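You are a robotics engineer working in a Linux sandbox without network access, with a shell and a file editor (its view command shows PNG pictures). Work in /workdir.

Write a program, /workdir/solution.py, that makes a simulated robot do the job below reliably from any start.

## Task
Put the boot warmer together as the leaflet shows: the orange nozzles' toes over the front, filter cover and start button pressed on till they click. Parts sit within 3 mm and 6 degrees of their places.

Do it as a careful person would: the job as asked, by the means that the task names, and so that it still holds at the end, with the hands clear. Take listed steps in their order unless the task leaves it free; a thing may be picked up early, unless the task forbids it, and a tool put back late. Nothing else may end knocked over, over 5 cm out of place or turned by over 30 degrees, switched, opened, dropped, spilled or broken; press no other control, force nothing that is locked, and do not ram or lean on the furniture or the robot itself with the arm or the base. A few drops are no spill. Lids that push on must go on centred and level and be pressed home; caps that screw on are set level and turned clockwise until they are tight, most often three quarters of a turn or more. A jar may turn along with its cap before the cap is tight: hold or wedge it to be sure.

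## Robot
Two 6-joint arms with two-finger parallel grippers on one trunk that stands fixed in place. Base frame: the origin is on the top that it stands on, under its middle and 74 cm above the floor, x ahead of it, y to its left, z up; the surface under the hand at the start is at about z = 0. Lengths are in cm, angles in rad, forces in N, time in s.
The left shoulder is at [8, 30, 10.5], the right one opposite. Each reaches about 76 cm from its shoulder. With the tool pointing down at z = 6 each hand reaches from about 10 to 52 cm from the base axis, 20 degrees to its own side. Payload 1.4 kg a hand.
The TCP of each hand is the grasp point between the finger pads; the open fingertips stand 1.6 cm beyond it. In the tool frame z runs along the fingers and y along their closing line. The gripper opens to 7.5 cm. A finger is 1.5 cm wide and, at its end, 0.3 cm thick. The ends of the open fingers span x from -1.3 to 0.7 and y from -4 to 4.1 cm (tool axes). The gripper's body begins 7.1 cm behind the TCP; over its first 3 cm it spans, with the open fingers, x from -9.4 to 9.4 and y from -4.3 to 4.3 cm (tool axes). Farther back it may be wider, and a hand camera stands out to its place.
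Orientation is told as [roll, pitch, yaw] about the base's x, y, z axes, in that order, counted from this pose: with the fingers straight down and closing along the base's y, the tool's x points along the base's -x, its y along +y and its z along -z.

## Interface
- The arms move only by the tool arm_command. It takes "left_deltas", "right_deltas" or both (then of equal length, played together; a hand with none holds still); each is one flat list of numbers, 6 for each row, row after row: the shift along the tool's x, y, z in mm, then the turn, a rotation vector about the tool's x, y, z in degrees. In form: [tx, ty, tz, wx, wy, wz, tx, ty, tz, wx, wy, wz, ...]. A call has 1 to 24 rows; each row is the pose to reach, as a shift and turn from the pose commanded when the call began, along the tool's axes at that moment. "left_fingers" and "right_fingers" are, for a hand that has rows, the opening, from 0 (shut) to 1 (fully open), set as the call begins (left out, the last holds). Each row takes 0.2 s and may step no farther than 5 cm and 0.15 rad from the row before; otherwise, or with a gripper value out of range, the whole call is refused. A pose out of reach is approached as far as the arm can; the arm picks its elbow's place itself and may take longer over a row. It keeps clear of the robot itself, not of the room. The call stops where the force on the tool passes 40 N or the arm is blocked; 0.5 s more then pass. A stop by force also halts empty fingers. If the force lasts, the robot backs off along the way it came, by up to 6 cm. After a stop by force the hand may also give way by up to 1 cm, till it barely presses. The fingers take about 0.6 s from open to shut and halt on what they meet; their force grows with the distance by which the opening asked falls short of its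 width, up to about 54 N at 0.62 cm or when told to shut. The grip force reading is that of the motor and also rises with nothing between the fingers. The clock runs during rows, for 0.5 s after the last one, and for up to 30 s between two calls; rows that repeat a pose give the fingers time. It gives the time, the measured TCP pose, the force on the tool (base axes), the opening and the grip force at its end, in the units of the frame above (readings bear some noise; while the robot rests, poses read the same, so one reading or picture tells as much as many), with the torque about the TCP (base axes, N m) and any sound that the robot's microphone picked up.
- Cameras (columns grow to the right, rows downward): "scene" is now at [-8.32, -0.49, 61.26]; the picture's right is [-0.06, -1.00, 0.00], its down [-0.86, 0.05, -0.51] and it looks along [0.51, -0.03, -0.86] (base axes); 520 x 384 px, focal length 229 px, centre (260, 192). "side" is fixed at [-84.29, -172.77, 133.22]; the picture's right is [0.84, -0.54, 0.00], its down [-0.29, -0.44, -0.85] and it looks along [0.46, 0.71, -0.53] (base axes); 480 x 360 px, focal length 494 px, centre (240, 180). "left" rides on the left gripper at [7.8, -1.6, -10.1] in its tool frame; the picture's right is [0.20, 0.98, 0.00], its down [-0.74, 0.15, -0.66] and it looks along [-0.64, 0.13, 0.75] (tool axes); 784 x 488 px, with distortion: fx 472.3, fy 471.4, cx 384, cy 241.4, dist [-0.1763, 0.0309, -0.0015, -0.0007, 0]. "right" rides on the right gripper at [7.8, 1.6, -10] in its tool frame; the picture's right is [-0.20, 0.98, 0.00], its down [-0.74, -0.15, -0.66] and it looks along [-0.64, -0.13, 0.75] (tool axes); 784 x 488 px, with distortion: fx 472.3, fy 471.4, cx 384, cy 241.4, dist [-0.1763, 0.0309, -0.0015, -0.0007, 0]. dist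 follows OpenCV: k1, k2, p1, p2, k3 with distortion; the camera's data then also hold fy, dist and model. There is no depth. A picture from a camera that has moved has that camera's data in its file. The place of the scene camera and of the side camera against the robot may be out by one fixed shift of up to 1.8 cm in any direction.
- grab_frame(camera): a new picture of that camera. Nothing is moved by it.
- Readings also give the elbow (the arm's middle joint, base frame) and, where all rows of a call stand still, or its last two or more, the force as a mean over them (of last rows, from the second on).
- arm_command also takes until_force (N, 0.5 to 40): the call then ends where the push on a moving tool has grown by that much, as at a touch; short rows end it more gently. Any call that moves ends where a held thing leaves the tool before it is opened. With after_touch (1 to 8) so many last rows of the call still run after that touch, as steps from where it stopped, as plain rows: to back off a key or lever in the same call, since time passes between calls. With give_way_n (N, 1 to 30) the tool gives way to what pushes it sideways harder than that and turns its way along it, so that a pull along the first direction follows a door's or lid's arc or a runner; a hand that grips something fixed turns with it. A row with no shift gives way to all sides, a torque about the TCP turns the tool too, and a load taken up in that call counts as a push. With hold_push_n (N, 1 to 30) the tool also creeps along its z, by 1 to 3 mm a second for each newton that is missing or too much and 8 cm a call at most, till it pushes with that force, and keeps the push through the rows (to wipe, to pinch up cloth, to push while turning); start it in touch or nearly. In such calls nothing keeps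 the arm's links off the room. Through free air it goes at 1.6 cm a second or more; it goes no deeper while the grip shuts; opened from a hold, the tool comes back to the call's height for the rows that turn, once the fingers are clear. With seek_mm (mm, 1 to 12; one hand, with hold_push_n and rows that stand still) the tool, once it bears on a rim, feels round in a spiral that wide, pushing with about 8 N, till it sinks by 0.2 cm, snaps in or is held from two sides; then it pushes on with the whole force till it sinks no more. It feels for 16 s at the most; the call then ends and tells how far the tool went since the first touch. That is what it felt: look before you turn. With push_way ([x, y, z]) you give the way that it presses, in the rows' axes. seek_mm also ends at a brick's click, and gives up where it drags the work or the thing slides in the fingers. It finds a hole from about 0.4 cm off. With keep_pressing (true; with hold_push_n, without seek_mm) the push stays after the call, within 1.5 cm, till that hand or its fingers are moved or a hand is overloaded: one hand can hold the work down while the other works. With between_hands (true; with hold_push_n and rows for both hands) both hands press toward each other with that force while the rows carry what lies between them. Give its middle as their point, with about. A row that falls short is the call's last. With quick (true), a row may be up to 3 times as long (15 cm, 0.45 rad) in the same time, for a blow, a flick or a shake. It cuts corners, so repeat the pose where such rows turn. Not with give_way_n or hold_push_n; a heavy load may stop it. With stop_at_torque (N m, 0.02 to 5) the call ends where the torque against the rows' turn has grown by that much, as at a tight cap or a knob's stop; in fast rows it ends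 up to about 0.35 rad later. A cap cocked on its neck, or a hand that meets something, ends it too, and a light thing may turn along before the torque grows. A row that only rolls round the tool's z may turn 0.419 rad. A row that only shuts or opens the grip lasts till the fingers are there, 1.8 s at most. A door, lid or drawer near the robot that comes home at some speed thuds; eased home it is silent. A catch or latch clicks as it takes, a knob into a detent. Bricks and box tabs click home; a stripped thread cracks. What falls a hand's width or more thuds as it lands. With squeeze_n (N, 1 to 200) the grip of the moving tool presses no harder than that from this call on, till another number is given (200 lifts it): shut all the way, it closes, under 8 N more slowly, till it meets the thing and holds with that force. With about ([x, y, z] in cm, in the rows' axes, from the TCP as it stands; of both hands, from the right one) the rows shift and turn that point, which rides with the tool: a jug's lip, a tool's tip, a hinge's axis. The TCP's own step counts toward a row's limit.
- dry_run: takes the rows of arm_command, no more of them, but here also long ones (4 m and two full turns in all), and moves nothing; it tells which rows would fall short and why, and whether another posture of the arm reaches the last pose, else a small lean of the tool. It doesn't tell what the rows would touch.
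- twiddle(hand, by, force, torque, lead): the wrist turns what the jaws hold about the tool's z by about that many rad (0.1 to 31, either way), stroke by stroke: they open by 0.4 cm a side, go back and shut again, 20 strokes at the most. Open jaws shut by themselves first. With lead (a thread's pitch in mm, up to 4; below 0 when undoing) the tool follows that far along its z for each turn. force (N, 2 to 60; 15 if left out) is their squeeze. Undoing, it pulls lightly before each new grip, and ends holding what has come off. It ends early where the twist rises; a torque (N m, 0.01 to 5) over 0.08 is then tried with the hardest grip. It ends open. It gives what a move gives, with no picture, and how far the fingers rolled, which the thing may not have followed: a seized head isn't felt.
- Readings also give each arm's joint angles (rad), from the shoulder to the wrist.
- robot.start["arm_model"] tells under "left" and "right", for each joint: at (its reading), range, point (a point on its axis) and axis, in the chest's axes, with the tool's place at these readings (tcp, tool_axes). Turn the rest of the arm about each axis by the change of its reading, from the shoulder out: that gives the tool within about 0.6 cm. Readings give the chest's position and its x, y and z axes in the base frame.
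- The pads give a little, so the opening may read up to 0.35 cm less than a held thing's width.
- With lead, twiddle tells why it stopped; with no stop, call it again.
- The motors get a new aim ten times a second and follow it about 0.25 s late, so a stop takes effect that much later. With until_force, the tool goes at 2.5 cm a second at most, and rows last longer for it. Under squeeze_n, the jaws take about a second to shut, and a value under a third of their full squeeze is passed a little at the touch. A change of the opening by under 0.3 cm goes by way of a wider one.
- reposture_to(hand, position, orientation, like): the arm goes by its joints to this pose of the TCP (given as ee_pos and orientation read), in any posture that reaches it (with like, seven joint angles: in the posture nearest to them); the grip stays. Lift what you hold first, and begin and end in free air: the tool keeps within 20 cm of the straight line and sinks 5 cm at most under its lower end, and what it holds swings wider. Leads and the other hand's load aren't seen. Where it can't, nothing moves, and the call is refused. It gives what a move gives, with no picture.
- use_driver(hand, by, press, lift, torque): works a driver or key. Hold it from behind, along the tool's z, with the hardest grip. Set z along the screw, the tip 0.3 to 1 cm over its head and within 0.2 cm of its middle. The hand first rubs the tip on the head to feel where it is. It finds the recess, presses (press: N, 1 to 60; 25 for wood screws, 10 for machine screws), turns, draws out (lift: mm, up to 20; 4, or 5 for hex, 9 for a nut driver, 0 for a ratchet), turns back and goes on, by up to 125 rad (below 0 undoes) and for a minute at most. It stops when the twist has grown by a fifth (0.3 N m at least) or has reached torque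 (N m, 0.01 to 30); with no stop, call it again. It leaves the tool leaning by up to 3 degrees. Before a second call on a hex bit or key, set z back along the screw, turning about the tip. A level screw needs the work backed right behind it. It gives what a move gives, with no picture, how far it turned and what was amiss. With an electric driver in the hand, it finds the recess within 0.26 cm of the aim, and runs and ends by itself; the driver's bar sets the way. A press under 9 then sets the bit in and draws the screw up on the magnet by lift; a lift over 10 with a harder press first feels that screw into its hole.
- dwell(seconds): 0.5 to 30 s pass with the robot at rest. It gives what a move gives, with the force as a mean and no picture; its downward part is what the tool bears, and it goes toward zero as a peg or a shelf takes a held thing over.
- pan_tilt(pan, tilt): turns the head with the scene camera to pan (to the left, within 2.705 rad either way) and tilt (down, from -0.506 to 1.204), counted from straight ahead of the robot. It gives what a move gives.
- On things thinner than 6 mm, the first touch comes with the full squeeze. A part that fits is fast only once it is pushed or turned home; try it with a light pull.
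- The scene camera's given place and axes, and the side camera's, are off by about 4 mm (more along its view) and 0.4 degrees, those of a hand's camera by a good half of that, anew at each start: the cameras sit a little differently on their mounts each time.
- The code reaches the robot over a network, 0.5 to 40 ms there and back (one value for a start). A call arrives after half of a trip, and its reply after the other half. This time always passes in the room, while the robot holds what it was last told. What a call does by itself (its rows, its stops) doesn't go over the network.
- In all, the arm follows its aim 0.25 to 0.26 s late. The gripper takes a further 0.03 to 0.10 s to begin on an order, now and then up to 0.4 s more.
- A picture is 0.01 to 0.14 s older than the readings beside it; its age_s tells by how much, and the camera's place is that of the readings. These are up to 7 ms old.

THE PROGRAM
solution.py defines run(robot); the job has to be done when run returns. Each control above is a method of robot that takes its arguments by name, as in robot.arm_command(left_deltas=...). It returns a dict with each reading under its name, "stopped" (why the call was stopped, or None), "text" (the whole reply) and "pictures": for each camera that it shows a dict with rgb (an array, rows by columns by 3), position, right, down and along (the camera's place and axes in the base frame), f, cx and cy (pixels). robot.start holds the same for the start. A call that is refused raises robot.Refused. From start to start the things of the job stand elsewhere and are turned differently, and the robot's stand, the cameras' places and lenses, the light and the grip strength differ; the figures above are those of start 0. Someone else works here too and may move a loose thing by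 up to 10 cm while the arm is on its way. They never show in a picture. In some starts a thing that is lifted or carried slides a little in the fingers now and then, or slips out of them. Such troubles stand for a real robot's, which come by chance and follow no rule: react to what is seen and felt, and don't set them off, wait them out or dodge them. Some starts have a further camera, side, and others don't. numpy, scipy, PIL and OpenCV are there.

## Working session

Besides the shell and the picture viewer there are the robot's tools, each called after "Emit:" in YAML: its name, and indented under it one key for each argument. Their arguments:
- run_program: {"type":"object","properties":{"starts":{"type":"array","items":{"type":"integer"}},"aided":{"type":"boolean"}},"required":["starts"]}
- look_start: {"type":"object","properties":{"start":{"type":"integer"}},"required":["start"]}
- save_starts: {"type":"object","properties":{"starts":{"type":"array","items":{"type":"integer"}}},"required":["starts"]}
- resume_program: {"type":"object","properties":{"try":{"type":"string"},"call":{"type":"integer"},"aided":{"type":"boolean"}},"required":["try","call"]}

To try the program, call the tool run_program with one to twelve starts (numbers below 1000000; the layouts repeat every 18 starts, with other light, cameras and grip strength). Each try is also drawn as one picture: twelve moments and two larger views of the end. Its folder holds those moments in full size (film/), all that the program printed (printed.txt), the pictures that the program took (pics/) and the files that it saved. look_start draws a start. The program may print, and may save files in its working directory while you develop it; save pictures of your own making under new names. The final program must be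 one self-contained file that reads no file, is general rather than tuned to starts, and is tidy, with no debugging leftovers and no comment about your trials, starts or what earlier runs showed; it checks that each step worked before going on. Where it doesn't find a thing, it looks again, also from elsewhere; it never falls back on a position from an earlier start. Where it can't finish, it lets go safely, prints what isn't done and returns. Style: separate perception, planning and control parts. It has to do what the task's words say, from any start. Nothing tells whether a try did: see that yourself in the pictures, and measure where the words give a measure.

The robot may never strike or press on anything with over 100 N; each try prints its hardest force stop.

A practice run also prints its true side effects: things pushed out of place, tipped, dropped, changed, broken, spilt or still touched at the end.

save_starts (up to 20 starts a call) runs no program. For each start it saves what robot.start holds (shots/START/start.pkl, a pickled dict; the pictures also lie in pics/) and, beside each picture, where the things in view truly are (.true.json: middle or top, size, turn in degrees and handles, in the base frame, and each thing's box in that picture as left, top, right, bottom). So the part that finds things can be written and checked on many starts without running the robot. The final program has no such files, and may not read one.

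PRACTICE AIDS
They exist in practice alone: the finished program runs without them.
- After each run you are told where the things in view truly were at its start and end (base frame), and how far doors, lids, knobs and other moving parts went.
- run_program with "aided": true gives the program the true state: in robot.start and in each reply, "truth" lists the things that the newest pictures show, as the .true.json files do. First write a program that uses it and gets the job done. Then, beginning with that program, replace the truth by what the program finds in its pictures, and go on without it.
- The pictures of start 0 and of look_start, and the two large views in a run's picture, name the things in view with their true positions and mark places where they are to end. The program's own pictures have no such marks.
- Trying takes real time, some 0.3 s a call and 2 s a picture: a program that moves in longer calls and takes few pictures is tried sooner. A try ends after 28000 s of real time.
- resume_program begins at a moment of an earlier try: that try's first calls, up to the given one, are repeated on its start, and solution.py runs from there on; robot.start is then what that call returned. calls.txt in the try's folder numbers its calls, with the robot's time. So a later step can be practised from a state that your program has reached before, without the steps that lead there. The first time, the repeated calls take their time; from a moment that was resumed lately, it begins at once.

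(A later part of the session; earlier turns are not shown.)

View /workdir/v/m.png

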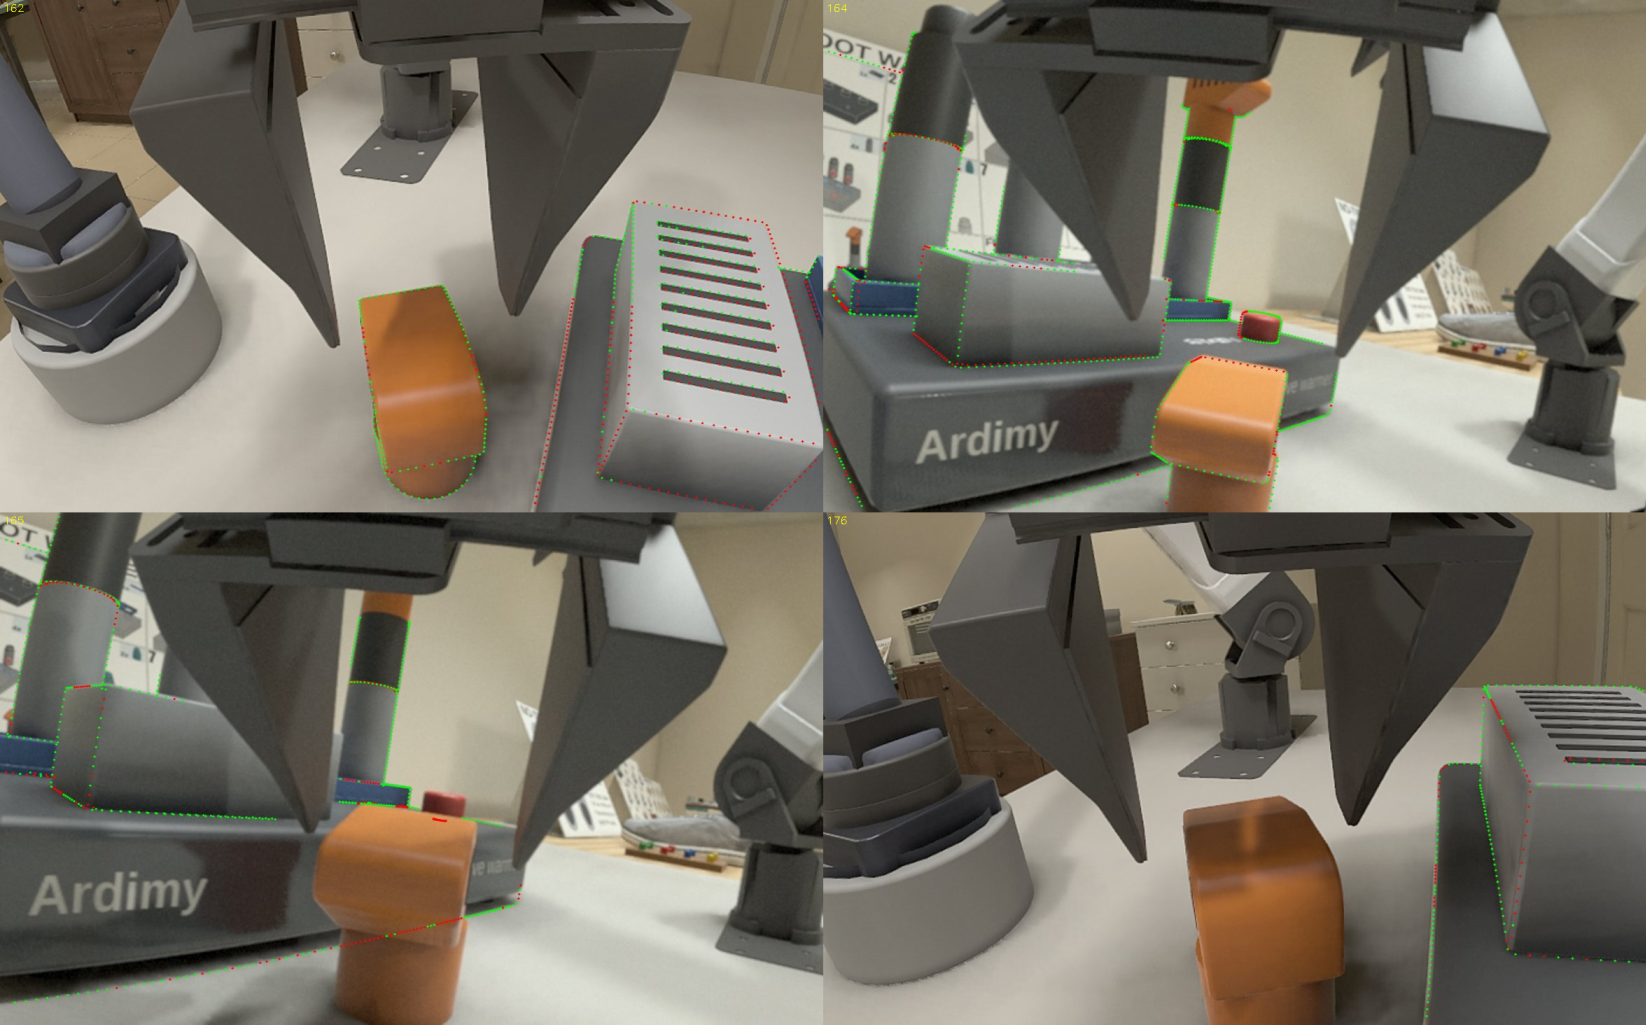

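```bash
cd /workdir; sed -n 329,645p src/30_perception.py
```

```text
    def __init__(self, hand):
        super().__init__(hand.estimator)
        self.shape = PLATE
        self.attach(None, shift(*hand.kinematics.origin[:2]), spreads(0.1, 0.3))


class Body(Frame):
    """A thing on the table, in a hand or in its place on the base."""

    def __init__(self, kind, estimator):
        super().__init__(estimator)
        self.kind, self.shape = kind, kind.shape
        self.lost = self.doubted = self.seated = self.latched = False

    @property
    def located(self):
        """Whether neither it nor the base that carries it is lost."""
        return not self.lost and not (isinstance(self.parent, Body) and self.parent.lost)

    def set_down(self, placed, distance, degrees):
        """Puts it on the table, uncertain by that much along the table."""
        self.attach(None, placed, spreads(0.02, 0.15))
        self.loosen(self.sliding(distance, degrees))
        self.lost = self.seated = self.latched = False

    def pin(self, base, seat):
        """Takes it to sit on a seat in the base's frame, where it has little play but to turn."""
        yaw = yaw_of(inverse(base.pose() @ seat) @ self.pose())
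        keyed = self.kind.symmetry == 2
        self.attach(base, seat @ turn("z", np.pi * np.round(yaw / np.pi) if keyed else yaw),
                    spreads((0.05, 0.05, 0.06), (0.2, 0.2, 0.4 if keyed else 4)))
        self.lost, self.seated = False, True

    def sliding(self, distance, degrees):
        """Covariance of a slide along the table."""
        return reframe(spreads((distance, distance, 0), (0, 0, degrees)), pose(self.pose()[:3, :3].T))

    def slack(self):
        """Covariance of how it may move unseen: in the fingers, on the base or along the table."""
        if isinstance(self.parent, Hand):
            return reframe(spreads((0.5, 0.05, 0.5), (0.5, 6, 0.5)), inverse(self.local))
        if self.parent is not None or lean_of(self.pose()) > 0.1:
            return reframe(spreads(0.5, 5), shift(*self.shape.middle))
        return self.sliding(1.0, min(8, 50 / self.shape.radius))

    def middle(self):
        return carry(self.pose(), self.shape.middle)


@dataclass
class Match:
    """A shape fitted to a picture's edges."""
    pose: np.ndarray         # in the camera's frame
    information: np.ndarray  # what the edges tell of a twist of that pose
    pull: np.ndarray         # the information times the twist that the edges alone ask for
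    support: float           # share of the outline in view that lies on edges
    shown: float             # share of the outline that is in view


@dataclass
class Find:
    """Something in a picture that may be a missing thing."""
    kind: Kind
    merit: float
    pose: np.ndarray   # in the room
    match: Match
    base: Body = None  # given if it lies on that rather than on the table

    def middle(self):
        return carry(self.pose, self.kind.shape.middle)


class Sight:
    """A picture together with what may hide things in it."""

    def __init__(self, picture, camera, world):
        self.picture, self.camera, self.world = picture, camera, world
        self.random = np.random.default_rng(0)
        self.robot_depth = self.draw_robot()
        self.colours = None

    def draw_robot(self):
        """Depth image of the robot, but for the gripper that carries this camera."""
        balls = [POLE_BALLS]
        for hand in self.world.hands:
            balls.append(hand.column())
            if hand.camera is not self.camera:
                balls.append(np.column_stack(hand.balls(hand.q)))
        balls = np.vstack(balls)
        centres = carry(inverse(self.camera.pose()), balls[:, :3])
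        depth = np.full(self.picture.size[::-1], np.inf, np.float32)
        for centre, radius in sorted(zip(centres, balls[:, 3] + 0.5), key=lambda ball: -ball[0][2]):
            if centre[2] > 1.2 * radius:
                corners = self.picture.project(rounded(centre[None], radius))
                cv2.fillConvexPoly(depth, cv2.convexHull(np.clip(corners, -4000, 4000).astype(np.int32)), centre[2])
        return depth

    def screens(self, thing):
        """Shapes that may hide the thing, each with the camera's pose in its frame and a margin."""
        eye = self.camera.pose()
        screens = [(body.shape, inverse(body.pose()) @ eye, -0.1) for body in self.world.bodies
                   if body is not thing and body.located and (thing is None or body.parent is not thing)]
        for hand in self.world.hands:
            own = hand.camera is self.camera
            margin = 0.2 if thing is not None and thing is hand.held else 0.3 if own else 0.6
            if not (own and isinstance(thing, Jaws)):
                screens += [(finger.shape, inverse(finger.pose()) @ eye, margin) for finger in hand.fingers()]
        return screens

    def in_view(self, points, screens):
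        pixels = self.picture.project(points)
        shown = self.picture.contains(pixels) & (points[:, 2] < self.robot_depth[self.picture.cells(pixels)])
        way = unit(points.mean(0))
        cone = np.arccos(np.clip(unit(points) @ way, -1, 1)).max()
        for shape, eye, margin in screens:
            centre = carry(inverse(eye), shape.middle)
            width = np.arcsin((shape.radius + 1) / norm(centre)) if shape.radius + 1 < norm(centre) else np.pi
            if shown.any() and np.arccos(np.clip(unit(centre) @ way, -1, 1)) < cone + width:
                shown[shown] = ~shape.hides(eye[:3, 3], carry(eye, points[shown]), margin)
        return shown

    def shows(self, points):
        """Which points of the room are in view."""
        return self.in_view(carry(inverse(self.camera.pose()), points), self.screens(None))

    def outline(self, shape, placed, screens):
        """Indices of a shape's edge samples that are in view, and their share of its whole outline."""
        eye = inverse(placed)[:3, 3]
        samples = shape.outline(eye, finest=2.6 * norm(eye - shape.middle) / self.picture.focal[0])
        if len(samples) == 0:
            return samples, 0.0
        if shape is BASE.shape:
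            screens = screens + [(body.shape, inverse(placed @ body.local), -0.1) for body in self.world.on_base()]
        shown = self.in_view(carry(placed, shape.points[samples]), screens)
        return samples[shown], shown.mean()

    def trace(self, shape, placed, samples):
        return self.picture.trace(carry(placed, shape.points[samples]), shape.steps[samples] @ placed[:3, :3].T)

    def pixel_rates(self, shape, placed, samples, normals):
        """How far the samples move along their normals with a twist of the shape."""
        points = shape.points[samples]
        moved = self.picture.project(carry(placed, points + 1e-3 * np.eye(4, 3)[:, None]))
        rates = ((moved[:3] - moved[3]) * normals).sum(-1).T / 1e-3
        return np.c_[rates, np.cross(points, rates)]

    def explore(self, shape, placed, samples, covariance, blur):
        """Cross-entropy search for the twist that lays the outline on edges."""
        _, normals, lengths = self.trace(shape, placed, samples)
        chosen = self.random.choice(len(samples), min(len(samples), 220), replace=False, p=lengths / lengths.sum())
        points, normals = shape.points[samples[chosen]], normals[chosen]
        covariance = covariance + 1e-9 * np.eye(6)
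        prior, mean, scatter = np.linalg.inv(covariance), np.zeros(6), covariance
        for step in [b for b in (8.0, 5.0, 3.0) if b < blur] + [2.0, 1.2]:
            twists = self.random.multivariate_normal(mean, scatter, 1500 if blur > 8 else 600, method="eigh")
            twists[0] = mean
            pixels = self.picture.project(carry(placed @ from_twist(twists), points))
            scores = self.picture.edginess(pixels, normals, step).mean(1) - 0.003 * (twists @ prior * twists).sum(1)
            best = twists[np.argsort(-scores)[:len(twists) // 22]]
            mean, scatter = best[:len(best) // 3].mean(0), 1.2 * np.cov(best.T) + 1e-4 * covariance
        return mean

    def fit(self, shape, expected, covariance, screens):
        """Fits a shape, expected at a pose in the camera's frame, to the edges; None if it is out of view."""
        placed = expected
        samples, shown = self.outline(shape, placed, screens)
        if len(samples) < 12:
            return None
        rates = self.pixel_rates(shape, placed, samples, self.trace(shape, placed, samples)[1])
        doubt = np.sqrt(np.percentile((rates @ covariance * rates).sum(1), 80))
        if doubt > 1.8:
            placed = expected @ from_twist(self.explore(shape, placed, samples, covariance, doubt))
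        for number, sigma in enumerate((2.5, 2.0, 1.5, 1.2, 1.2)):
            if number in (0, 2):
                samples, shown = self.outline(shape, placed, screens)
                if len(samples) < 12:
                    return None
            pixels, normals, lengths = self.trace(shape, placed, samples)
            offsets, contrast = self.picture.nearest_edges(pixels, normals, shape.shade[samples], sigma)
            lengths = np.minimum(lengths / 8, 1)
            weights = edge_weight(offsets, contrast, sigma) * lengths / 1.2 ** 2
            rates = self.pixel_rates(shape, placed, samples, normals)
            information, pull = rates.T @ (rates * weights[:, None]), rates.T @ (offsets * weights)
            twist = to_twist(inverse(expected) @ placed)
            step = np.linalg.solve(np.eye(6) + covariance @ information, covariance @ pull - twist)
            placed, pull = placed @ from_twist(step), pull - information @ step
        on_edge = contrast ** 4 / (contrast ** 4 + 0.014 ** 4) / (1 + (offsets / 1.1) ** 4)
        return Match(placed, information, pull, float(on_edge @ lengths / lengths.sum()), shown)

    def likeness(self, colour, pixels, fallen=False, shaded=False):
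        """How well these pixels suit a colour given against the table's, from 0 to 1.

        What has fallen catches more light; white, and what may be in the hand's shadow, can be much darker.
        """
        if self.colours is None:
            logs = np.log(cv2.GaussianBlur(self.picture.rgb, (0, 0), 0.8) + 8)
            colours = np.dstack([logs[..., 0] - logs[..., 1], logs[..., 2] - logs[..., 1], logs.mean(2)])
            self.colours = colours - self.table_colour(colours)
        scatter = np.array([0.09, 0.09, 0.36 + 0.14 * fallen]) + np.array([0.2, 0.2, 0.25]) * norm(np.array(colour[:2]))
        offsets = self.colours[self.picture.cells(pixels)] - colour - 0.2 * fallen * UP
        offsets[..., 2] -= np.clip(offsets[..., 2], -0.7 * (shaded or colour[2] > 0), 0)
        return np.exp(-0.5 * norm(offsets / scatter) ** 2)

    def table_colour(self, colours):
        points = carry(inverse(self.camera.pose()), box(np.arange(5, 52), np.arange(-45, 46), [0]))
        shown = self.in_view(points, self.screens(None))
        seen = colours[self.picture.cells(self.picture.project(points[shown]))] if shown.sum() > 30 else colours.reshape(-1, 3)
        low, high = np.percentile(seen[:, 2], (50, 90))
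        return np.median(seen[(seen[:, 2] >= low) & (seen[:, 2] <= high)], 0)

    def colour_match(self, kind, placed, screens, shaded=False):
        """How well the colour within the outline suits a kind; None if too little of it is in view."""
        shape = kind.shape
        inner = carry(placed, shape.middle + 0.7 * (shape.skin - shape.middle))
        shown, fallen = self.in_view(inner, screens), lean_of(self.camera.pose() @ placed) > 0.5
        if shown.mean() < 0.25:
            return None
        return self.likeness(kind.colour, self.picture.project(inner[shown]), fallen, shaded).mean()

    def has_colour(self, body, match):
        """Whether the colour within a match does not speak against the body."""
        colour = self.colour_match(body.kind, match.pose, self.screens(body), self.camera is not self.world.scene_camera)
        return colour is None or colour > 0.07

    def coarseness(self, placed):
        """Size of a pixel at a pose in the camera's frame."""
        return norm(placed[:3, 3]) / self.picture.focal[0]

    def on_table(self, kind, placed, screens):
        """Whether what surrounds a thing at this pose in the room has the table's colour."""
        x, y, _ = carry(placed, kind.shape.middle)
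        around = carry(inverse(self.camera.pose()), ring(kind.shape.radius + 1.5, 0, x, y))
        shown = self.in_view(around, screens)
        return shown.sum() < 8 or np.percentile(self.likeness((0, 0, -0.2), self.picture.project(around[shown])), 70) > 0.3

    @staticmethod
    def grid_step(kind):
        return float(np.clip(kind.shape.radius / 7, 0.5, 1.3))

    def guesses(self, kind, rest, spots, count):
        """The likeliest poses of a kind that rests in that way on one of the spots."""
        shape, view, step = kind.shape, inverse(self.camera.pose()), self.grid_step(kind)
        middles = carry(view, spots + carry(rest, shape.middle))
        inner = ring(min(0.3 * shape.radius, 0.8 * shape.high[1]), 0, corners=6)
        around = self.picture.project(middles[:, None] + inner @ view[:3, :3].T)
        colour = self.likeness(kind.colour, around, lean_of(rest) > 0.5).mean(1)
        keep = np.nonzero(self.in_view(middles, self.screens(None)) & (colour > 0.12))[0]
        upright_round = kind.symmetry == 0 and abs(rest[2, 2]) > 0.99
        yaws = np.arange(0, 2 * np.pi / max(kind.symmetry * (rest[2, 2] > 0.99), 1), 1.3 * step / shape.radius)
        yaws = np.zeros(1) if upright_round else yaws
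        keep = keep[np.argsort(-colour[keep])[:60000 // len(yaws)]]
        if len(keep) == 0:
            return []
        blur = float(np.clip(np.round(0.4 * step * self.picture.focal[0] / np.median(middles[keep, 2])), 1.2, 8.0))
        poses = pose(position=spots[keep])[:, None] @ turn("z", yaws) @ rest
        scores = np.array([self.template_scores(shape, view @ poses[:, i], blur) for i in range(len(yaws))]).T
        scores += 0.15 * colour[keep, None]
        guesses = []
        while len(guesses) < count and scores.max() > 0:
            spot, yaw = np.unravel_index(np.argmax(scores), scores.shape)
            guesses.append(poses[spot, yaw])
            near = norm(spots[keep] - spots[keep[spot]]) < max(1.5, 0.25 * shape.radius)
            scores[np.ix_(near, np.cos(yaws - yaws[yaw]) > 0.7)] = 0
        return guesses

    def template_scores(self, shape, poses, blur):
        ways = unit(inverse(poses)[:, :3, 3] - shape.middle)
        sectors = np.round(np.c_[np.arctan2(ways[:, 1], ways[:, 0]), np.arcsin(ways[:, 2])] / (10 * DEG)).astype(int)
        codes = sectors[:, 0] * 100 + sectors[:, 1]
        _, first, which = np.unique(codes, return_index=True, return_inverse=True)
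        samples = np.array([shape.template(*sectors[i]) for i in first])[which]
        axes = np.swapaxes(poses[:, :3, :3], 1, 2)
        pixels, normals, _ = self.picture.trace(shape.points[samples] @ axes + poses[:, None, :3, 3], shape.steps[samples] @ axes)
        return self.picture.edginess(pixels, normals, blur).mean(1)

    def rate(self, kind, guess, slack, screens):
        """Fits a kind near a pose in the room, with a slack along the room's axes; returns the merit and the match."""
        slack = reframe(slack, pose(guess[:3, :3].T, kind.shape.middle))
        match = self.fit(kind.shape, inverse(self.camera.pose()) @ guess, slack, screens)
        colour = self.colour_match(kind, match.pose, screens) if match else None
        if colour is None:
            return 0.0, None
        by_shape = np.clip(1 - 2.2 * self.coarseness(match.pose), 0.45, 0.8)
        dbg.candidate(kind, guess, match, colour, match.support * min(1, by_shape + colour) * min(1, 0.3 + match.shown))  #dbg
        return match.support * min(1, by_shape + colour) * min(1, 0.3 + match.shown), match

    def find_on_table(self, kind, rests):
        """Candidates for a kind that rests on the table in one of these ways."""
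        finds, screens, step = [], self.screens(None), self.grid_step(kind)
        spots = box(*(np.arange(*span, step) for span in TABLE), [0])
        slack = spreads(step * np.array([0.8, 0.8, 0.24]), (0.4, 0.4, 75 * step / kind.shape.radius))
        for rest in rests:
            for guess in self.guesses(kind, rest, spots, 4 + 3 * kind.count):
                merit, match = self.rate(kind, guess, slack, screens)
                if match and self.on_table(kind, guess, screens):
                    found = self.camera.pose() @ match.pose
                    level = turn("z", yaw_of(found @ inverse(guess))) @ guess
                    level[:2, 3] = found[:2, 3]
                    finds.append(Find(kind, merit - 0.02 * lean_of(level), level, match))
        return finds

    def find_on_base(self, kind, seats):
        """Candidates for a kind that has fallen on the base, against it or into one of the seats.

        With so many poses to choose from, a chance match is likelier, so their merit is marked down.
        """
        base, screens, step = self.world.base, self.screens(None), self.grid_step(kind)
        spots = box(np.arange(-19, 19, step), np.arange(-13, 13, step), [0])
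        spots[:, 2] = np.where((np.abs(spots) < BASE.shape.high + 1).all(1), DECK + 0.8, 0.5)
        slack = spreads((0.7, 0.7, 1.2), (10, 10, 75 * step / kind.shape.radius))
        rated = [self.rate(kind, guess, slack, screens) for rest in kind.rests(propped=True)
                 for guess in self.guesses(kind, rest, carry(base.pose(), spots), 3)]
        rated += [self.rate(kind, base.pose() @ seat @ shift(z=height), share * slack, screens)
                  for seat in seats for height, share in ((0, 0.02), (1, 0.3), (2, 1.0))]
        placed = [(merit, self.camera.pose() @ match.pose, match) for merit, match in rated if match]
        return [Find(kind, merit - 0.03 - 0.02 * lean_of(found), found, match, base) for merit, found, match in placed]
```

```bash
cd /workdir; cat dev/dbg.py; cat dev/ck.py; grep -n "ORANGE" src/20_models.py; grep -n "def boot_shape" -A32 src/20_models.py
```

```text
import numpy as np, cv2, pickle, time, os
from scipy.spatial.transform import Rotation as Rot
LOG=[None]; CAND=[]; TRACK=[]; ST=dict(n=0,calls=0,truth=None,t0=time.time(),job=None,data=None)
np.set_printoptions(suppress=True,linewidth=200)
SAVE=os.environ.get('NOSAVE') is None
def log(*a):
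    if LOG[0] is None: LOG[0]=open('log.txt','w')
    print(*a,file=LOG[0],flush=True)
def start(job): ST['job']=job
def candidate(kind,level,match,colour,merit): CAND.append((kind.name,level,match.support,match.shown,colour,merit))
def name(b): return b.kind.name.split()[0 if b.kind.name.split()[0] not in('filter','start','drip') else 1][:5] if hasattr(b,'kind') else 'fing'
def tracked(sight,body,match,moved=None):
    if match: TRACK.append(f'{name(body)}:{match.support:.2f}/{match.shown:.1f}'+('*' if moved is not None else '')+('?' if getattr(body,'lost',0) else ''))
SEEN={}
def realigned(sight,body,match,other):
    if other and other.support>match.support-0.03: TRACK.append(f'[ALIAS {name(body)} {match.support:.2f}/{match.shown:.1f}>{other.support:.2f}/{other.shown:.1f}]')
def found(job):
    W=job.world; new=[b for b in W.bodies if not b.lost and SEEN.get(id(b),True)]
    for b in W.bodies: SEEN[id(b)]=b.lost
    if new or W.missing(): log('FOUND',*[f"{name(b)}{np.round(b.middle(),1)}t{np.degrees(np.arccos(np.clip(b.pose()[2,2],-1,1))):.0f}" for b in new],'MISSING',[k.name for k in W.missing()])
def frame(reply): ST['truth']=reply.get('truth'); ST['calls']+=1; ST['data']=reply['pictures']
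def tw(T): return np.r_[T[:3,3],np.degrees(Rot.from_matrix(T[:3,:3]).as_rotvec())]
def moved(arm,r,n,opt):
    ST['calls']+=1; h=arm.name; H=arm.hand
    ex={k:v for k,v in r.items() if not k.startswith(('left','right','chest','head')) and k not in('text','pictures','truth','time','stopped')}
    d=H.read_pose[:3,3]-arm.aim[:3,3]; a=np.degrees(Rot.from_matrix(H.read_pose[:3,:3]@arm.aim[:3,:3].T).as_rotvec())
    log(f"#{ST['calls']} {r['time']:.0f} {h[0]} n{n}",np.round(H.pose()[:3,3],2),'lag',np.round(d,2),np.round(a,1),'F',np.round(r[h+'_wrist_force']).astype(int),f"o{r[h+'_opening']} g{r[h+'_grip_force']:.0f}",{k.split('_')[-1]:(round(v,2) if isinstance(v,float) else v) for k,v in opt.items()} or '',r['stopped'] or '',ex or '')
    if r.get('truth'): ST['mtruth']=r['truth']
    with open('moves.pkl','ab') as f: pickle.dump(dict(h=h,aim=arm.aim,read=H.read_pose,r={k:v for k,v in r.items() if k!='pictures'},n=n,opt=opt,call=ST['calls']),f)
def transfer(T):
    if T is None: log('TRANSFER none'); return
    log(f"TRANSFER {T.body.kind.name} {T.hand.name} at {np.round(T.body.pose()[:3,3],1)} -> {'slot' if T.slot else 'table'} {np.round(T.goal[:3,3],1)} lean {np.degrees(np.arccos(np.clip(T.goal[2,2],-1,1))):.0f} tilt {np.degrees(np.arctan2(np.hypot(*T.grasp.tool[:2,2]),-T.grasp.tool[2,2])):.0f} wide {T.grasp.wide:.1f} cost {T.cost:.1f} real {time.time()-ST['t0']:.0f}s")
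NAME={'boot warmer base':'base','drip pan':'drip pan','long grey tube':'grey tube','short black tube':'black tube','orange boot nozzle':'orange nozzle','teal glove nozzle':'teal nozzle','air filter':'air filter','cedar cartridge':'cedar cartridge','filter cover':'filter cover','start button':'start button'}
def looked(job,sight):
    W=job.world; out=[]
    T=ST['truth']
    if isinstance(T,dict): T=T.get('things')
    for t in T or []:
        c=[b for b in W.bodies if b.kind.name==NAME.get(t['name'])]
        if c:
            b=min(c,key=lambda b:np.linalg.norm(b.middle()-t['centre'])); d=b.middle()-t['centre']
            if b.parent in W.hands or b.kind.name=='base' or np.linalg.norm(d)>1.5: out.append(f"{name(b)}{np.round(d,2)}t{t.get('tilt')}/{np.degrees(np.arccos(min(1,b.pose()[2,2]))):.1f}")
    for b in W.bodies:
        if b.lost: SEEN[id(b)]=True; out.append('LOST:'+name(b))
    log(f"#{ST['calls']} LOOK {ST['n']} {sight.camera.name}",' '.join(TRACK),'| err' if out else '',*out); TRACK.clear()
    if SAVE:
        os.makedirs('ov',exist_ok=True); cv2.imwrite(f"ov/{ST['n']:03d}.jpg",overlay(sight,scale=2 if sight.camera.name=='scene' else 1.5),[1,85])
        with open('looks.pkl','ab') as f: pickle.dump(dict(n=ST['n'],call=ST['calls'],cam=sight.camera.name,eye=sight.camera.pose(),truth=T,bodies=[(b.kind.name,b.pose(),b.lost) for b in W.bodies],hands=[(h.q.copy(),h.errors.copy(),h.opening,h.pose(),h.camera.local) for h in W.hands]),f)
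    ST['n']+=1
def overlay(sight,things=None,scale=2,gamma=0.7):
    pic=sight.picture; inv=np.linalg.inv
    im=cv2.resize(((pic.rgb[...,::-1]/255.)**gamma*255).astype('uint8'),None,fx=scale,fy=scale,interpolation=cv2.INTER_CUBIC)
    eye=sight.camera.pose()
    if things is None: things=[b for b in sight.world.bodies if not b.lost]+(sight.camera.parent.fingers() if sight.camera.name!='scene' else [])
    for b in things:
        P=inv(eye)@b.pose(); sm,_=sight.outline(b.shape,P,sight.screens(b))
        if len(sm)<2: continue
        u,n,L=sight.trace(b.shape,P,sm); o,c=pic.nearest_edges(u,n,b.shape.shade[sm],1.2)
        for p,a,g in zip(u,o,c): cv2.circle(im,tuple(np.round((p*scale+(scale-1)/2)*4).astype(int)),4,(0,255,0) if g>0.014 and abs(a)<1.1 else (0,0,255),-1,cv2.LINE_AA,2)
    return im[::-1,::-1].copy() if pic.lens.any() else im

# ---- checkpoints and experiments
import io
G={}
def _names():
    d={k:v for k,v in G.items() if isinstance(v,type) or callable(v) and getattr(v,'__module__','')==G['__name__']}
    for k in G['KINDS']: d['kind:'+k.name]=k; d['shape:'+k.name]=k.shape
    return d
def checkpoint(job):
    ids={id(v):k for k,v in _names().items()}; ids[id(job.robot)]='robot'
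    class P(pickle.Pickler):
        def persistent_id(self,o): return ids.get(id(o))
    os.makedirs('ck',exist_ok=True)
    with open(f"ck/{ST['calls']}.pkl",'wb') as f: P(f).dump(job)
    log('CHECKPOINT',ST['calls'])
def restore(path,robot):
    d=_names(); d['robot']=robot
    class U(pickle.Unpickler):
        def persistent_load(self,k): return d[k]
    ST['calls']=int(os.path.basename(path)[:-4]); job=U(open(path,'rb')).load(); ST['job']=job
    return job
def experiment(robot,g):
    G.update(g)
    if not os.path.exists('/workdir/dev/exp.py'): return False
    e=dict(g); exec(compile(open('/workdir/dev/exp.py').read(),'exp.py','exec'),e); e['experiment'](robot); return True

# ---- fault injection (practice only): dev/faults.json = {"lift": p, "hover": p, "kinds": [...], "most": n}
import json
FAULT=dict(done=set(),rng=None,n=0)
def fault(job,stage,transfer):
    if not os.path.exists('/workdir/dev/faults.json'): return
    cfg=json.load(open('/workdir/dev/faults.json')); body=transfer.body
    if FAULT['rng'] is None: FAULT['rng']=np.random.default_rng(int(abs(job.robot.start['left_ee_pos'][0]*1000+job.robot.start['right_ee_pos'][2]*100))+cfg.get('seed',0))
    rng=FAULT['rng']; key=(stage,job.world.bodies.index(body))
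    if key in FAULT['done'] or FAULT['n']>=cfg.get('most',99) or cfg.get('kinds') and body.kind.name not in cfg['kinds']: return
    FAULT['done'].add(key)
    if rng.random()>cfg.get(stage,0): return
    FAULT['n']+=1; arm=job.arms[transfer.hand]; H=transfer.hand; g=G
    up,tilt=(rng.uniform(*cfg.get('up',(1,5))),rng.uniform(*cfg.get('tilt',(5,35)))) if stage=='lift' else (1.0,rng.uniform(0,10))
    side=np.r_[rng.normal(0,cfg.get('side',2),2),0] if stage=='hover' else np.zeros(3)
    log(f'FAULT {stage} {body.kind.name} up {up:.1f} tilt {tilt:.0f}'); print(f'FAULT {stage} {body.kind.name}.')
    arm.glide(g['shift'](z=up)@H.pose()); arm.glide(g['shift'](*side)@H.pose()@g['turn']('y',np.radians(tilt)))
    H.held=None; arm.grip(min(7.5,H.opening+0.8)); H.held=body
    if stage=='lift': arm.glide(g['shift'](z=cfg.get('after',2))@H.pose())
    raise g['Setback']('fault injected')
import os; os.environ['NOSAVE']='1'
import sol,dbg,pickle,cv2,numpy as np,time,sys
from sol import *
dbg.G.update(vars(sol)); dbg.LOG[0]=open('/dev/null','w')
def load(run,n): return dbg.restore(f'/workdir/runs/{run}/ck/{n}.pkl',None)
def show(W):
    for b in W.bodies: print(b.kind.name,np.round(b.middle(),1),round(np.degrees(lean_of(b.pose()))),'lost'*bool(b.lost),'seated'*b.seated,end='; ')
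    print([np.round(h.column()[0,:3],1) for h in W.hands])
329:ORANGE = Kind("orange nozzle", orange_shape(), 2, 1, (0.5, -0.5, -0.48),
333:KINDS = [BASE, LEAFLET, PAN, ORANGE, TEAL, BUTTON, CEDAR, COVER, FILTER, GREY, BLACK]
357:        return Slot(kind, below.seat @ shift(z=below.kind.shape.high[2] - NECK), NECK, below, fiddly=kind is ORANGE)
372:            [on_top(ORANGE, riser) for riser in risers]]
```

```bash
cd /workdir; cat src/20_models.py | sed -n 1,375p
```

```text
# ======================================================================================
# Models of the parts and of the robot
# ======================================================================================

def ring(radius, z, x=0.0, y=0.0, corners=40):
    angle = np.arange(corners) * 2 * np.pi / corners
    return np.c_[x + radius * np.cos(angle), y + radius * np.sin(angle), np.full(corners, z)]


def lathe(profile, x=0.0, y=0.0, corners=40):
    return np.vstack([ring(radius, z, x, y, corners) for radius, z in profile])


def box(xs, ys, zs):
    return np.array(list(itertools.product(xs, ys, zs)), float)


def rounded(points, radius):
    """Corners of the hull of balls about the points."""
    around, rise = np.meshgrid((np.arange(12) + 0.5) * np.pi / 6, (np.arange(6) - 2.5) * np.pi / 6)
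    ball = np.stack([np.cos(around) * np.cos(rise), np.sin(around) * np.cos(rise), np.sin(rise)], -1)
    return (points[:, None] + radius * ball.reshape(-1, 3) / np.cos(np.pi / 12) ** 2).reshape(-1, 3)


def rectangle(xs, ys, z):
    """Loop that runs counter-clockwise seen from above."""
    return np.array([(xs[0], ys[0], z), (xs[1], ys[0], z), (xs[1], ys[1], z), (xs[0], ys[1], z)])


def spread(starts, ends, gap):
    """Evenly spaced samples on line segments: segment index, point and step."""
    counts = np.maximum(1, np.round(norm(ends - starts) / gap)).astype(int)
    index = np.repeat(np.arange(len(starts)), counts)
    rank = np.arange(len(index)) - np.repeat(np.cumsum(counts) - counts, counts) + 0.5
    steps = ((ends - starts) / counts[:, None])[index]
    return index, starts[index] + steps * rank[:, None], steps


def thin_out(points, cell):
    return points[np.unique(np.round(points / cell), axis=0, return_index=True)[1]]


@dataclass
class Piece:
    """Convex piece of a shape; the corners of a sharp one show as edges in pictures."""
    corners: np.ndarray
    sharp: bool = False
    is_round: bool = False


@dataclass
class Mark:
    """Closed line on a piece: the rim of a hole or a printed figure.

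    shade is 1 if the side to the left of the line is darker, -1 if lighter, 0 if unknown.
    width is that of the figure, which a picture has to resolve.
    """
    loop: np.ndarray
    normal: np.ndarray
    piece: int = 0
    shade: int = 1
    width: float = np.inf


class Shape:
    """Convex pieces with marks on them, sampled along every edge that can show in a picture."""

    def __init__(self, pieces, marks=(), gap=0.3):
        self.pieces, self.planes, rows = pieces, [], []
        for number, piece in enumerate(pieces):
            hull = ConvexHull(piece.corners)
            normals = hull.equations[:, :3]
            self.planes.append(np.unique(hull.equations.round(4), axis=0))
            face, corner = np.nonzero(hull.neighbors > np.arange(len(normals))[:, None])
            other = hull.neighbors[face, corner]
            flatness = (normals[face] * normals[other]).sum(1)
            ends = [piece.corners[hull.simplices[face, (corner + k) % 3]] for k in (1, 2)]
            edge, points, steps = spread(*ends, gap)
            row = (points, steps, normals[face][edge], normals[other][edge], (flatness[edge] < 0.5) & piece.sharp,
                   np.full(len(edge), number), np.zeros(len(edge)), np.full(len(edge), np.inf))
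            rows.append([column[flatness[edge] < 0.99999] for column in row])
        for mark in marks:
            edge, points, steps = spread(mark.loop, np.roll(mark.loop, -1, 0), gap)
            normals = np.broadcast_to(mark.normal, mark.loop.shape)[edge]
            rows.append((points, steps, normals, normals, np.ones(len(edge), bool),
                         *(np.full(len(edge), value) for value in (mark.piece, mark.shade, mark.width))))
        (self.points, self.steps, self.normal_a, self.normal_b, self.drawn, self.piece_of,
         self.shade, self.width) = (np.concatenate(column) for column in zip(*rows))
        bounds = np.array([(piece.corners.min(0), piece.corners.max(0)) for piece in pieces])
        self.centres, self.halves = bounds.mean(1), (bounds[:, 1] - bounds[:, 0]) / 2
        self.low, self.high = bounds[:, 0].min(0), bounds[:, 1].max(0)
        self.middle, self.radius = (self.low + self.high) / 2, norm(self.high - self.low) / 2
        self.skin = thin_out(self.points, max(0.7, self.radius / 4))
        self.templates = {}

    def outline(self, eye, finest):
        """Indices of the samples that the eye sees as silhouette or as drawn edges no finer than that."""
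        rays = unit(eye - self.points)
        a, b = (rays * self.normal_a).sum(1), (rays * self.normal_b).sum(1)
        facing = np.maximum(a, b)
        drawn = self.drawn & (facing > 0.12) & (self.width * np.maximum(facing, 0.12) > finest)
        shown = np.nonzero(((a > 0) != (b > 0)) | drawn)[0]
        return shown[~self.hides(eye, self.points[shown], own_piece=self.piece_of[shown])]

    def hides(self, eye, points, grow=-0.03, own_piece=None):
        """Which points the shape, grown by a margin, hides from the eye."""
        rays = points - eye
        hidden = np.zeros(len(points), bool)
        for number, (planes, centre, half) in enumerate(zip(self.planes, self.centres, self.halves)):
            along = np.clip(rays @ (centre - eye) / (rays * rays).sum(1), 0, 1)
            near = (norm(eye + rays * along[:, None] - centre) < norm(half) + abs(grow)) & ~hidden
            if own_piece is not None:
                near &= own_piece != number
            if near.any():
                slope = rays[near] @ planes[:, :3].T
                cut = (grow - planes[:, :3] @ eye - planes[:, 3]) / np.where(np.abs(slope) < 1e-9, 1e-9, slope)
                enters = np.where(slope < 0, cut, 0).max(1, initial=0)
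                hidden[near] = enters < np.where(slope >= 0, cut, 1).min(1, initial=1)
        return hidden

    def template(self, sector, level, count=48):
        """Evenly spread samples of the outline seen from a direction given in steps of 10 degrees."""
        if (sector, level) not in self.templates:
            around, rise = sector * 10 * DEG, level * 10 * DEG
            way = np.array([np.cos(around) * np.cos(rise), np.sin(around) * np.cos(rise), np.sin(rise)])
            shown = self.outline(self.middle + 60 * way, finest=0.5)
            length = np.cumsum(norm(np.cross(self.steps[shown], way)))
            self.templates[sector, level] = shown[np.searchsorted(length, (np.arange(count) + 0.5) / count * length[-1])]
        return self.templates[sector, level]

    def distance(self, points):
        """Signed distance of points from the pieces; if anything, it is told too short."""
        nearest = np.full(points.shape[:-1], np.inf)
        for piece, planes, centre, half in zip(self.pieces, self.planes, self.centres, self.halves):
            offset = np.abs(points - centre)
            beyond = offset - half
            if piece.is_round:
                beyond = np.stack([norm(offset[..., :2]) - half[0], beyond[..., 2]], -1)
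            distance = norm(np.maximum(beyond, 0)) + np.minimum(beyond.max(-1), 0)
            if len(planes) < 12:
                distance = np.maximum(distance, (points @ planes[:, :3].T + planes[:, 3]).max(-1))
            nearest = np.minimum(nearest, distance)
        return nearest

    def box_distance(self, points):
        """Signed distance of points from the box that encloses the whole shape."""
        beyond = np.abs(points - self.middle) - (self.high - self.low) / 2
        return norm(np.maximum(beyond, 0)) + np.minimum(beyond.max(-1), 0)


def mouth(radius, x=0.0, shade=1):
    """Rim of a hole in a thing's underside."""
    return Mark(ring(radius, 0, x)[::-1], -UP, shade=shade)


def turned_piece(profile, x=0.0, y=0.0, sharp=False):
    return Piece(lathe(profile, x, y), sharp, is_round=True)


TABLE = (-3, 66), (-72, 72)
DECK, PAN_FLOOR, BLOCK_TOP, SPIGOT_TOP, PEG_TOP, NECK = 5.0, 0.4, 6.8, 7.2, 5.9, 1.8
GREY_LENGTH, BLACK_LENGTH, BARREL, SOCKET = 10.34, 7.3, 2.0, 1.75
PITCH = 7.2
SPIGOTS = [(number * PITCH, 4.2) for number in (-1.5, -0.5, 0.5, 1.5)]
FILTER_WELL, CEDAR_WELL, BLOCK, PEG = (-9.1, -4.8), (-4.7, -4.8), (-7.0, -4.8), (9.5, -5.0)


def base_shape():
    """The warmer's base; its front, with the wells and the button's peg, faces -y."""
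    housing = rounded(box((-14.35, 14.35), (-8.35, 8.35), (0.35, DECK - 0.65)), 0.63)
    pieces = [Piece(housing), Piece(box((-11.5, -2.5), (-7.0, -2.6), (DECK, BLOCK_TOP)), sharp=True),
              turned_piece([(0.4, DECK), (0.4, PEG_TOP)], *PEG, sharp=True)]
    marks = [Mark(ring(1.68, BLOCK_TOP, *FILTER_WELL), UP, 1), Mark(ring(1.28, BLOCK_TOP, *CEDAR_WELL), UP, 1)]
    for x, y in SPIGOTS:
        marks.append(Mark(ring(1.28, SPIGOT_TOP, x, y), UP, len(pieces)))
        pieces.append(turned_piece([(1.62, DECK), (1.62, SPIGOT_TOP - 0.6), (1.33, SPIGOT_TOP)], x, y))
    return Shape(pieces, marks)


def pan_shape():
    length, width, wall, height = 14.0, 2.8, 0.25, 1.56
    boxes = [box((-length, length), (-width, width), (0, PAN_FLOOR))]
    for side in (1, -1):
        boxes.append(box((-length, length), (side * width, side * (width - wall)), (0, height)))
        boxes.append(box((side * length, side * (length - wall)), (-width, width), (0, height)))
    holes = [Mark(ring(1.73, PAN_FLOOR, x), UP, shade=0) for x, _ in SPIGOTS]
    return Shape([Piece(corners) for corners in boxes], holes + [mouth(1.73, x, shade=0) for x, _ in SPIGOTS])


def tube_shape(length):
    neck = [(1.63, length - NECK), (1.63, length - 0.45), (1.31, length)]
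    return Shape([turned_piece([(BARREL, 0), (BARREL, length - NECK)]), turned_piece(neck)],
                 [Mark(ring(1.29, length), UP, 1), mouth(SOCKET)])


def teal_shape():
    profile = np.array([(BARREL, 0), (BARREL, 3.2), (1.39, 6.0), (0.98, 6.67), (0.7, 6.8)])
    stripes = []
    for z, shade in itertools.product((3.7, 4.4, 5.1), (1, -1)):
        z -= 0.09 * shade
        loop = ring(np.interp(z, profile[:, 1], profile[:, 0]), z)
        stripes.append(Mark(loop, unit(loop * [1, 1, 0]) + 0.2 * UP, shade=shade, width=0.18))
    return Shape([turned_piece(profile)], stripes + [mouth(SOCKET)])


def orange_shape():
    """The boot nozzle; its toe points along -y."""
    side = [(1.97, 2.87), (1.93, 5.55), (1.39, 6.13), (-1.23, 6.32), (-4.46, 5.48), (-4.52, 4.25), (-1.98, 2.87)]
    head = np.array([(x, y, z) for y, z in side for x in (-1.76, 1.76)])
    return Shape([turned_piece([(BARREL, 0), (BARREL, 2.9)]), Piece(head)], [mouth(SOCKET)])


def button_shape():
    profile = [(1.36, 0), (1.41, 0.05), (1.41, 1.41), (1.34, 1.6), (1.23, 1.69), (1.08, 1.72)]
    return Shape([turned_piece(profile)], [mouth(0.5)], gap=0.2)


def cover_shape():
    slots = [Mark(rectangle((x - 0.15, x + 0.15), (-1.75, 1.75), 3.8), UP, width=0.3)
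             for x in 0.9 * np.arange(-4, 5)]
    rim = Mark(rectangle((-4.6, 4.6), (-2.3, 2.3), 0)[::-1], -UP, shade=0)
    return Shape([Piece(box((-4.93, 4.93), (-2.635, 2.635), (0, 3.78)), sharp=True)], slots + [rim])


def finger_pieces(side, opening=0.0):
    """Tip, root and rack of the finger that lies toward side * y of the tool."""
    knee = [(0.65, 0.74, -1.18), (0.65, 0, -1.18), (-2.95, 0.07, -1.18), (-2.95, 0.5, -1.18)]
    tip = [(0.62, 0, 1.52), (0.62, 0.28, 1.52), (-0.61, 0, 1.48), (-0.61, 0.15, 1.48)]
    root = [(0.6, 2.35, -4.9), (0.65, 2.4, -6.3), (0.65, 0.3, -6.3), (-7.7, 0.4, -6.5), (-7.7, 1.0, -6.5),
            (-1.5, 2.4, -6.5)]
    rack = box((-7.0, 0.8), (-3.9 if side < 0 else 0.0, 2.3), (-8.0, -6.4 if side < 0 else -7.0))
    return [Piece((np.array(corners) + (0, opening / 2, 0)) * [1, side, 1]) for corners in (tip + knee, knee + root, rack)]


def jaws_shape(opening):
    """Both fingers as the hand's camera sees them, without the seams between their pieces."""
    shape = Shape(finger_pieces(1, opening)[:2] + finger_pieces(-1, opening)[:2], gap=0.2)
    seam = (np.abs(shape.points[:, 2] + 1.18) < 0.01) | (shape.points[:, 2] < -6.2)
    shape.normal_b[seam] = shape.normal_a[seam]
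    return shape


def leaflet_shape():
    """The leaflet's board, which leans back from its foot toward +x."""
    board = carry(turn("y", 35 * DEG), box((0, 0.2), (-21.7, 21.7), (0, 30.7)))
    return Shape([Piece(board)], gap=0.6)


@dataclass
class Grip:
    """Way to hold a thing, in its frame: the pads close across the azimuth, on one of the anchors."""
    azimuth: float
    width: float
    anchors: list
    depth: float = 0.0  # how far beyond the TCP the anchor lies
    spares: list = field(default_factory=list)  # further anchors, for when the others will not do


@dataclass(eq=False)
class Kind:
    """A kind of thing.

    symmetry: turns about z that leave it the same (0 for any turn).
    colour: its red/green and blue/green log ratios and its brightness, against the table.
    falls: the directions in its frame that can point down once it has fallen over.
    """
    name: str
    shape: Shape
    count: int
    symmetry: int
    colour: tuple
    grips: list = field(default_factory=list)
    falls: list = field(default_factory=list)
    reversible: bool = False  # the same upside down
    pitch: float = 0.0        # of features that repeat along its x

    def turns(self, step=15 * DEG):
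        """The poses, relative to its own, in which it looks the same."""
        count = self.symmetry or round(2 * np.pi / step)
        return turn("z", np.arange(count) * 2 * np.pi / count)

    def equivalents(self):
        """Its turns, and those upside down if it is reversible."""
        flips = [np.eye(4)] + [shift(z=self.shape.high[2]) @ turn("x", np.pi)] * self.reversible
        return np.concatenate([flip @ self.turns() for flip in flips])

    def rests(self, propped=False):
        """The poses in which it can lie with its middle over the origin, upright first; propped, it may also lean."""
        corners = np.vstack([piece.corners for piece in self.shape.pieces])
        leans = [(np.sin(lean * DEG), 0, -np.cos(lean * DEG)) for lean in (30, 60, 120) if propped]
        rests = [shift(*-self.shape.middle[:2])]
        for down in unit(np.array(self.falls + leans, float).reshape(-1, 3)):
            axis = np.cross(down, -UP) if down[2] < 0.999 else np.array([1.0, 0.0, 0.0])
            lying = from_twist(np.r_[0, 0, 0, unit(axis) * np.arccos(-down[2])])
            rests.append(shift(*-carry(lying, self.shape.middle)[:2], -carry(lying, corners)[:, 2].min()) @ lying)
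        return rests


def round_grip(radius, heights, depth=0.0, spares=()):
    return [Grip(0.0, 2 * radius, [(0, 0, z) for z in heights], depth, [(0, 0, z) for z in spares])]


def plug_shape(radius, height):
    return Shape([turned_piece([(radius, 0), (radius, height)], sharp=True)], gap=0.2)


SIDE, FLANK = (1, 0, 0), (0, 1, 0)
BASE = Kind("base", base_shape(), 1, 1, (-0.04, 0.06, -0.71), pitch=PITCH)
LEAFLET = Kind("leaflet", leaflet_shape(), 1, 1, (0.03, -0.05, -0.05))
PAN = Kind("drip pan", pan_shape(), 1, 2, (-0.27, 0.40, -0.58),
           [Grip(0.0, 5.6, [(x, 0, 0.95) for x in (0, 1.5, -1.5, 3, -3)], 1.0, [(x, 0, 1.3) for x in np.linspace(-6, 6, 13)]),
            Grip(0.0, 0.25, [], 1.0, [(x, y, 1.4) for x in (0, 2, -2, 4, -4) for y in (2.675, -2.675)])],
           [UP, FLANK], pitch=PITCH)
CEDAR = Kind("cedar cartridge", plug_shape(1.195, 3.07), 1, 0, (0.31, -0.28, -0.72),
             round_grip(1.2, (2.45, 1.6), 1.0), [SIDE], reversible=True)
FILTER = Kind("air filter", plug_shape(1.59, 3.03), 1, 0, (0.0, 0.0, 0.2),
              round_grip(1.6, (2.45, 1.6), 1.0), [SIDE], reversible=True)
BUTTON = Kind("start button", button_shape(), 1, 0, (0.97, -0.07, -0.88), round_grip(1.4, (0.95,), 1.0), [SIDE, UP])
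COVER = Kind("filter cover", cover_shape(), 1, 2, (-0.03, 0.04, -0.25),
             [Grip(0.0, 5.28, [(0, 0, 2.3)], 0.0, [(x, 0, 3.2) for x in (-3, 0, 3)])], [UP, FLANK, SIDE])
GREY = Kind("grey tube", tube_shape(GREY_LENGTH), 4, 0, (-0.03, 0.02, -0.68),
            round_grip(BARREL, (6.3, 4.5), spares=(2.0, 3.2, 7.5)), [SIDE, UP])
BLACK = Kind("black tube", tube_shape(BLACK_LENGTH), 2, 0, (0.0, -0.01, -1.44),
             round_grip(BARREL, (3.5,), spares=(1.5, 4.6)), [SIDE, UP])
TEAL = Kind("teal nozzle", teal_shape(), 2, 0, (-0.61, 0.05, -0.92),
            round_grip(BARREL, (2.2,), spares=(1.1,)), [SIDE, (0.98, 0, 0.21)])
ORANGE = Kind("orange nozzle", orange_shape(), 2, 1, (0.5, -0.5, -0.48),
              [Grip(side * np.pi / 2, 3.52, [(0, -0.3, 4.9)], 0.5) for side in (1, -1)]
              + [Grip(azimuth, 6.47, [(0, -1.27, 4.9)], 0.3) for azimuth in (0, np.pi)],
              [(1, -0.05, 0), (-1, -0.05, 0), FLANK, (0, 0.08, 1), (0, -0.25, 0.97), (0, -0.86, -0.51)])
KINDS = [BASE, LEAFLET, PAN, ORANGE, TEAL, BUTTON, CEDAR, COVER, FILTER, GREY, BLACK]


@dataclass(eq=False)
class Slot:
    """Place of a part, with its seat in the base's frame."""
    kind: Kind
    seat: np.ndarray
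    depth: float          # how far the part sinks once it has met its counterpart
    below: object = None  # the slot of the part that it stands on
    drop: float = 0.4     # how far above its seat it is let go
    hurdle: float = 0.0   # how far something that it has to clear stands above its counterpart
    fiddly: bool = False  # it takes a second camera to line the part up
    clicks: bool = False
    part: object = None   # the body that fills it

    @property
    def done(self):
        return self.part is not None and (self.part.latched or not self.clicks)


def leaflet_steps():
    """The leaflet's steps after the first, each with the slots that it fills in any order."""
    def on_top(kind, below):
        return Slot(kind, below.seat @ shift(z=below.kind.shape.high[2] - NECK), NECK, below, fiddly=kind is ORANGE)

    def in_well(kind, well):
        return Slot(kind, shift(*well, DECK), BLOCK_TOP - DECK, fiddly=True)

    pan = Slot(PAN, shift(0, SPIGOTS[0][1], DECK), SPIGOT_TOP - DECK, drop=0.0)
    tubes = [Slot(GREY, shift(x, y, DECK + PAN_FLOOR), SPIGOT_TOP - DECK - PAN_FLOOR, pan) for x, y in SPIGOTS]
    risers = [on_top(BLACK, tube) for tube in (tubes[0], tubes[3])]
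    return [[pan],
            [in_well(CEDAR, CEDAR_WELL), in_well(FILTER, FILTER_WELL)],
            [Slot(BUTTON, shift(*PEG, DECK), PEG_TOP - DECK, drop=0.2, fiddly=True, clicks=True),
             Slot(COVER, shift(*BLOCK, DECK), BLOCK_TOP - DECK, drop=0.3, hurdle=1.4, fiddly=True, clicks=True)],
            tubes,
            [on_top(TEAL, tube) for tube in tubes[1:3]],
            risers,
            [on_top(ORANGE, riser) for riser in risers]]


def balls_along(start, end, radius):
```

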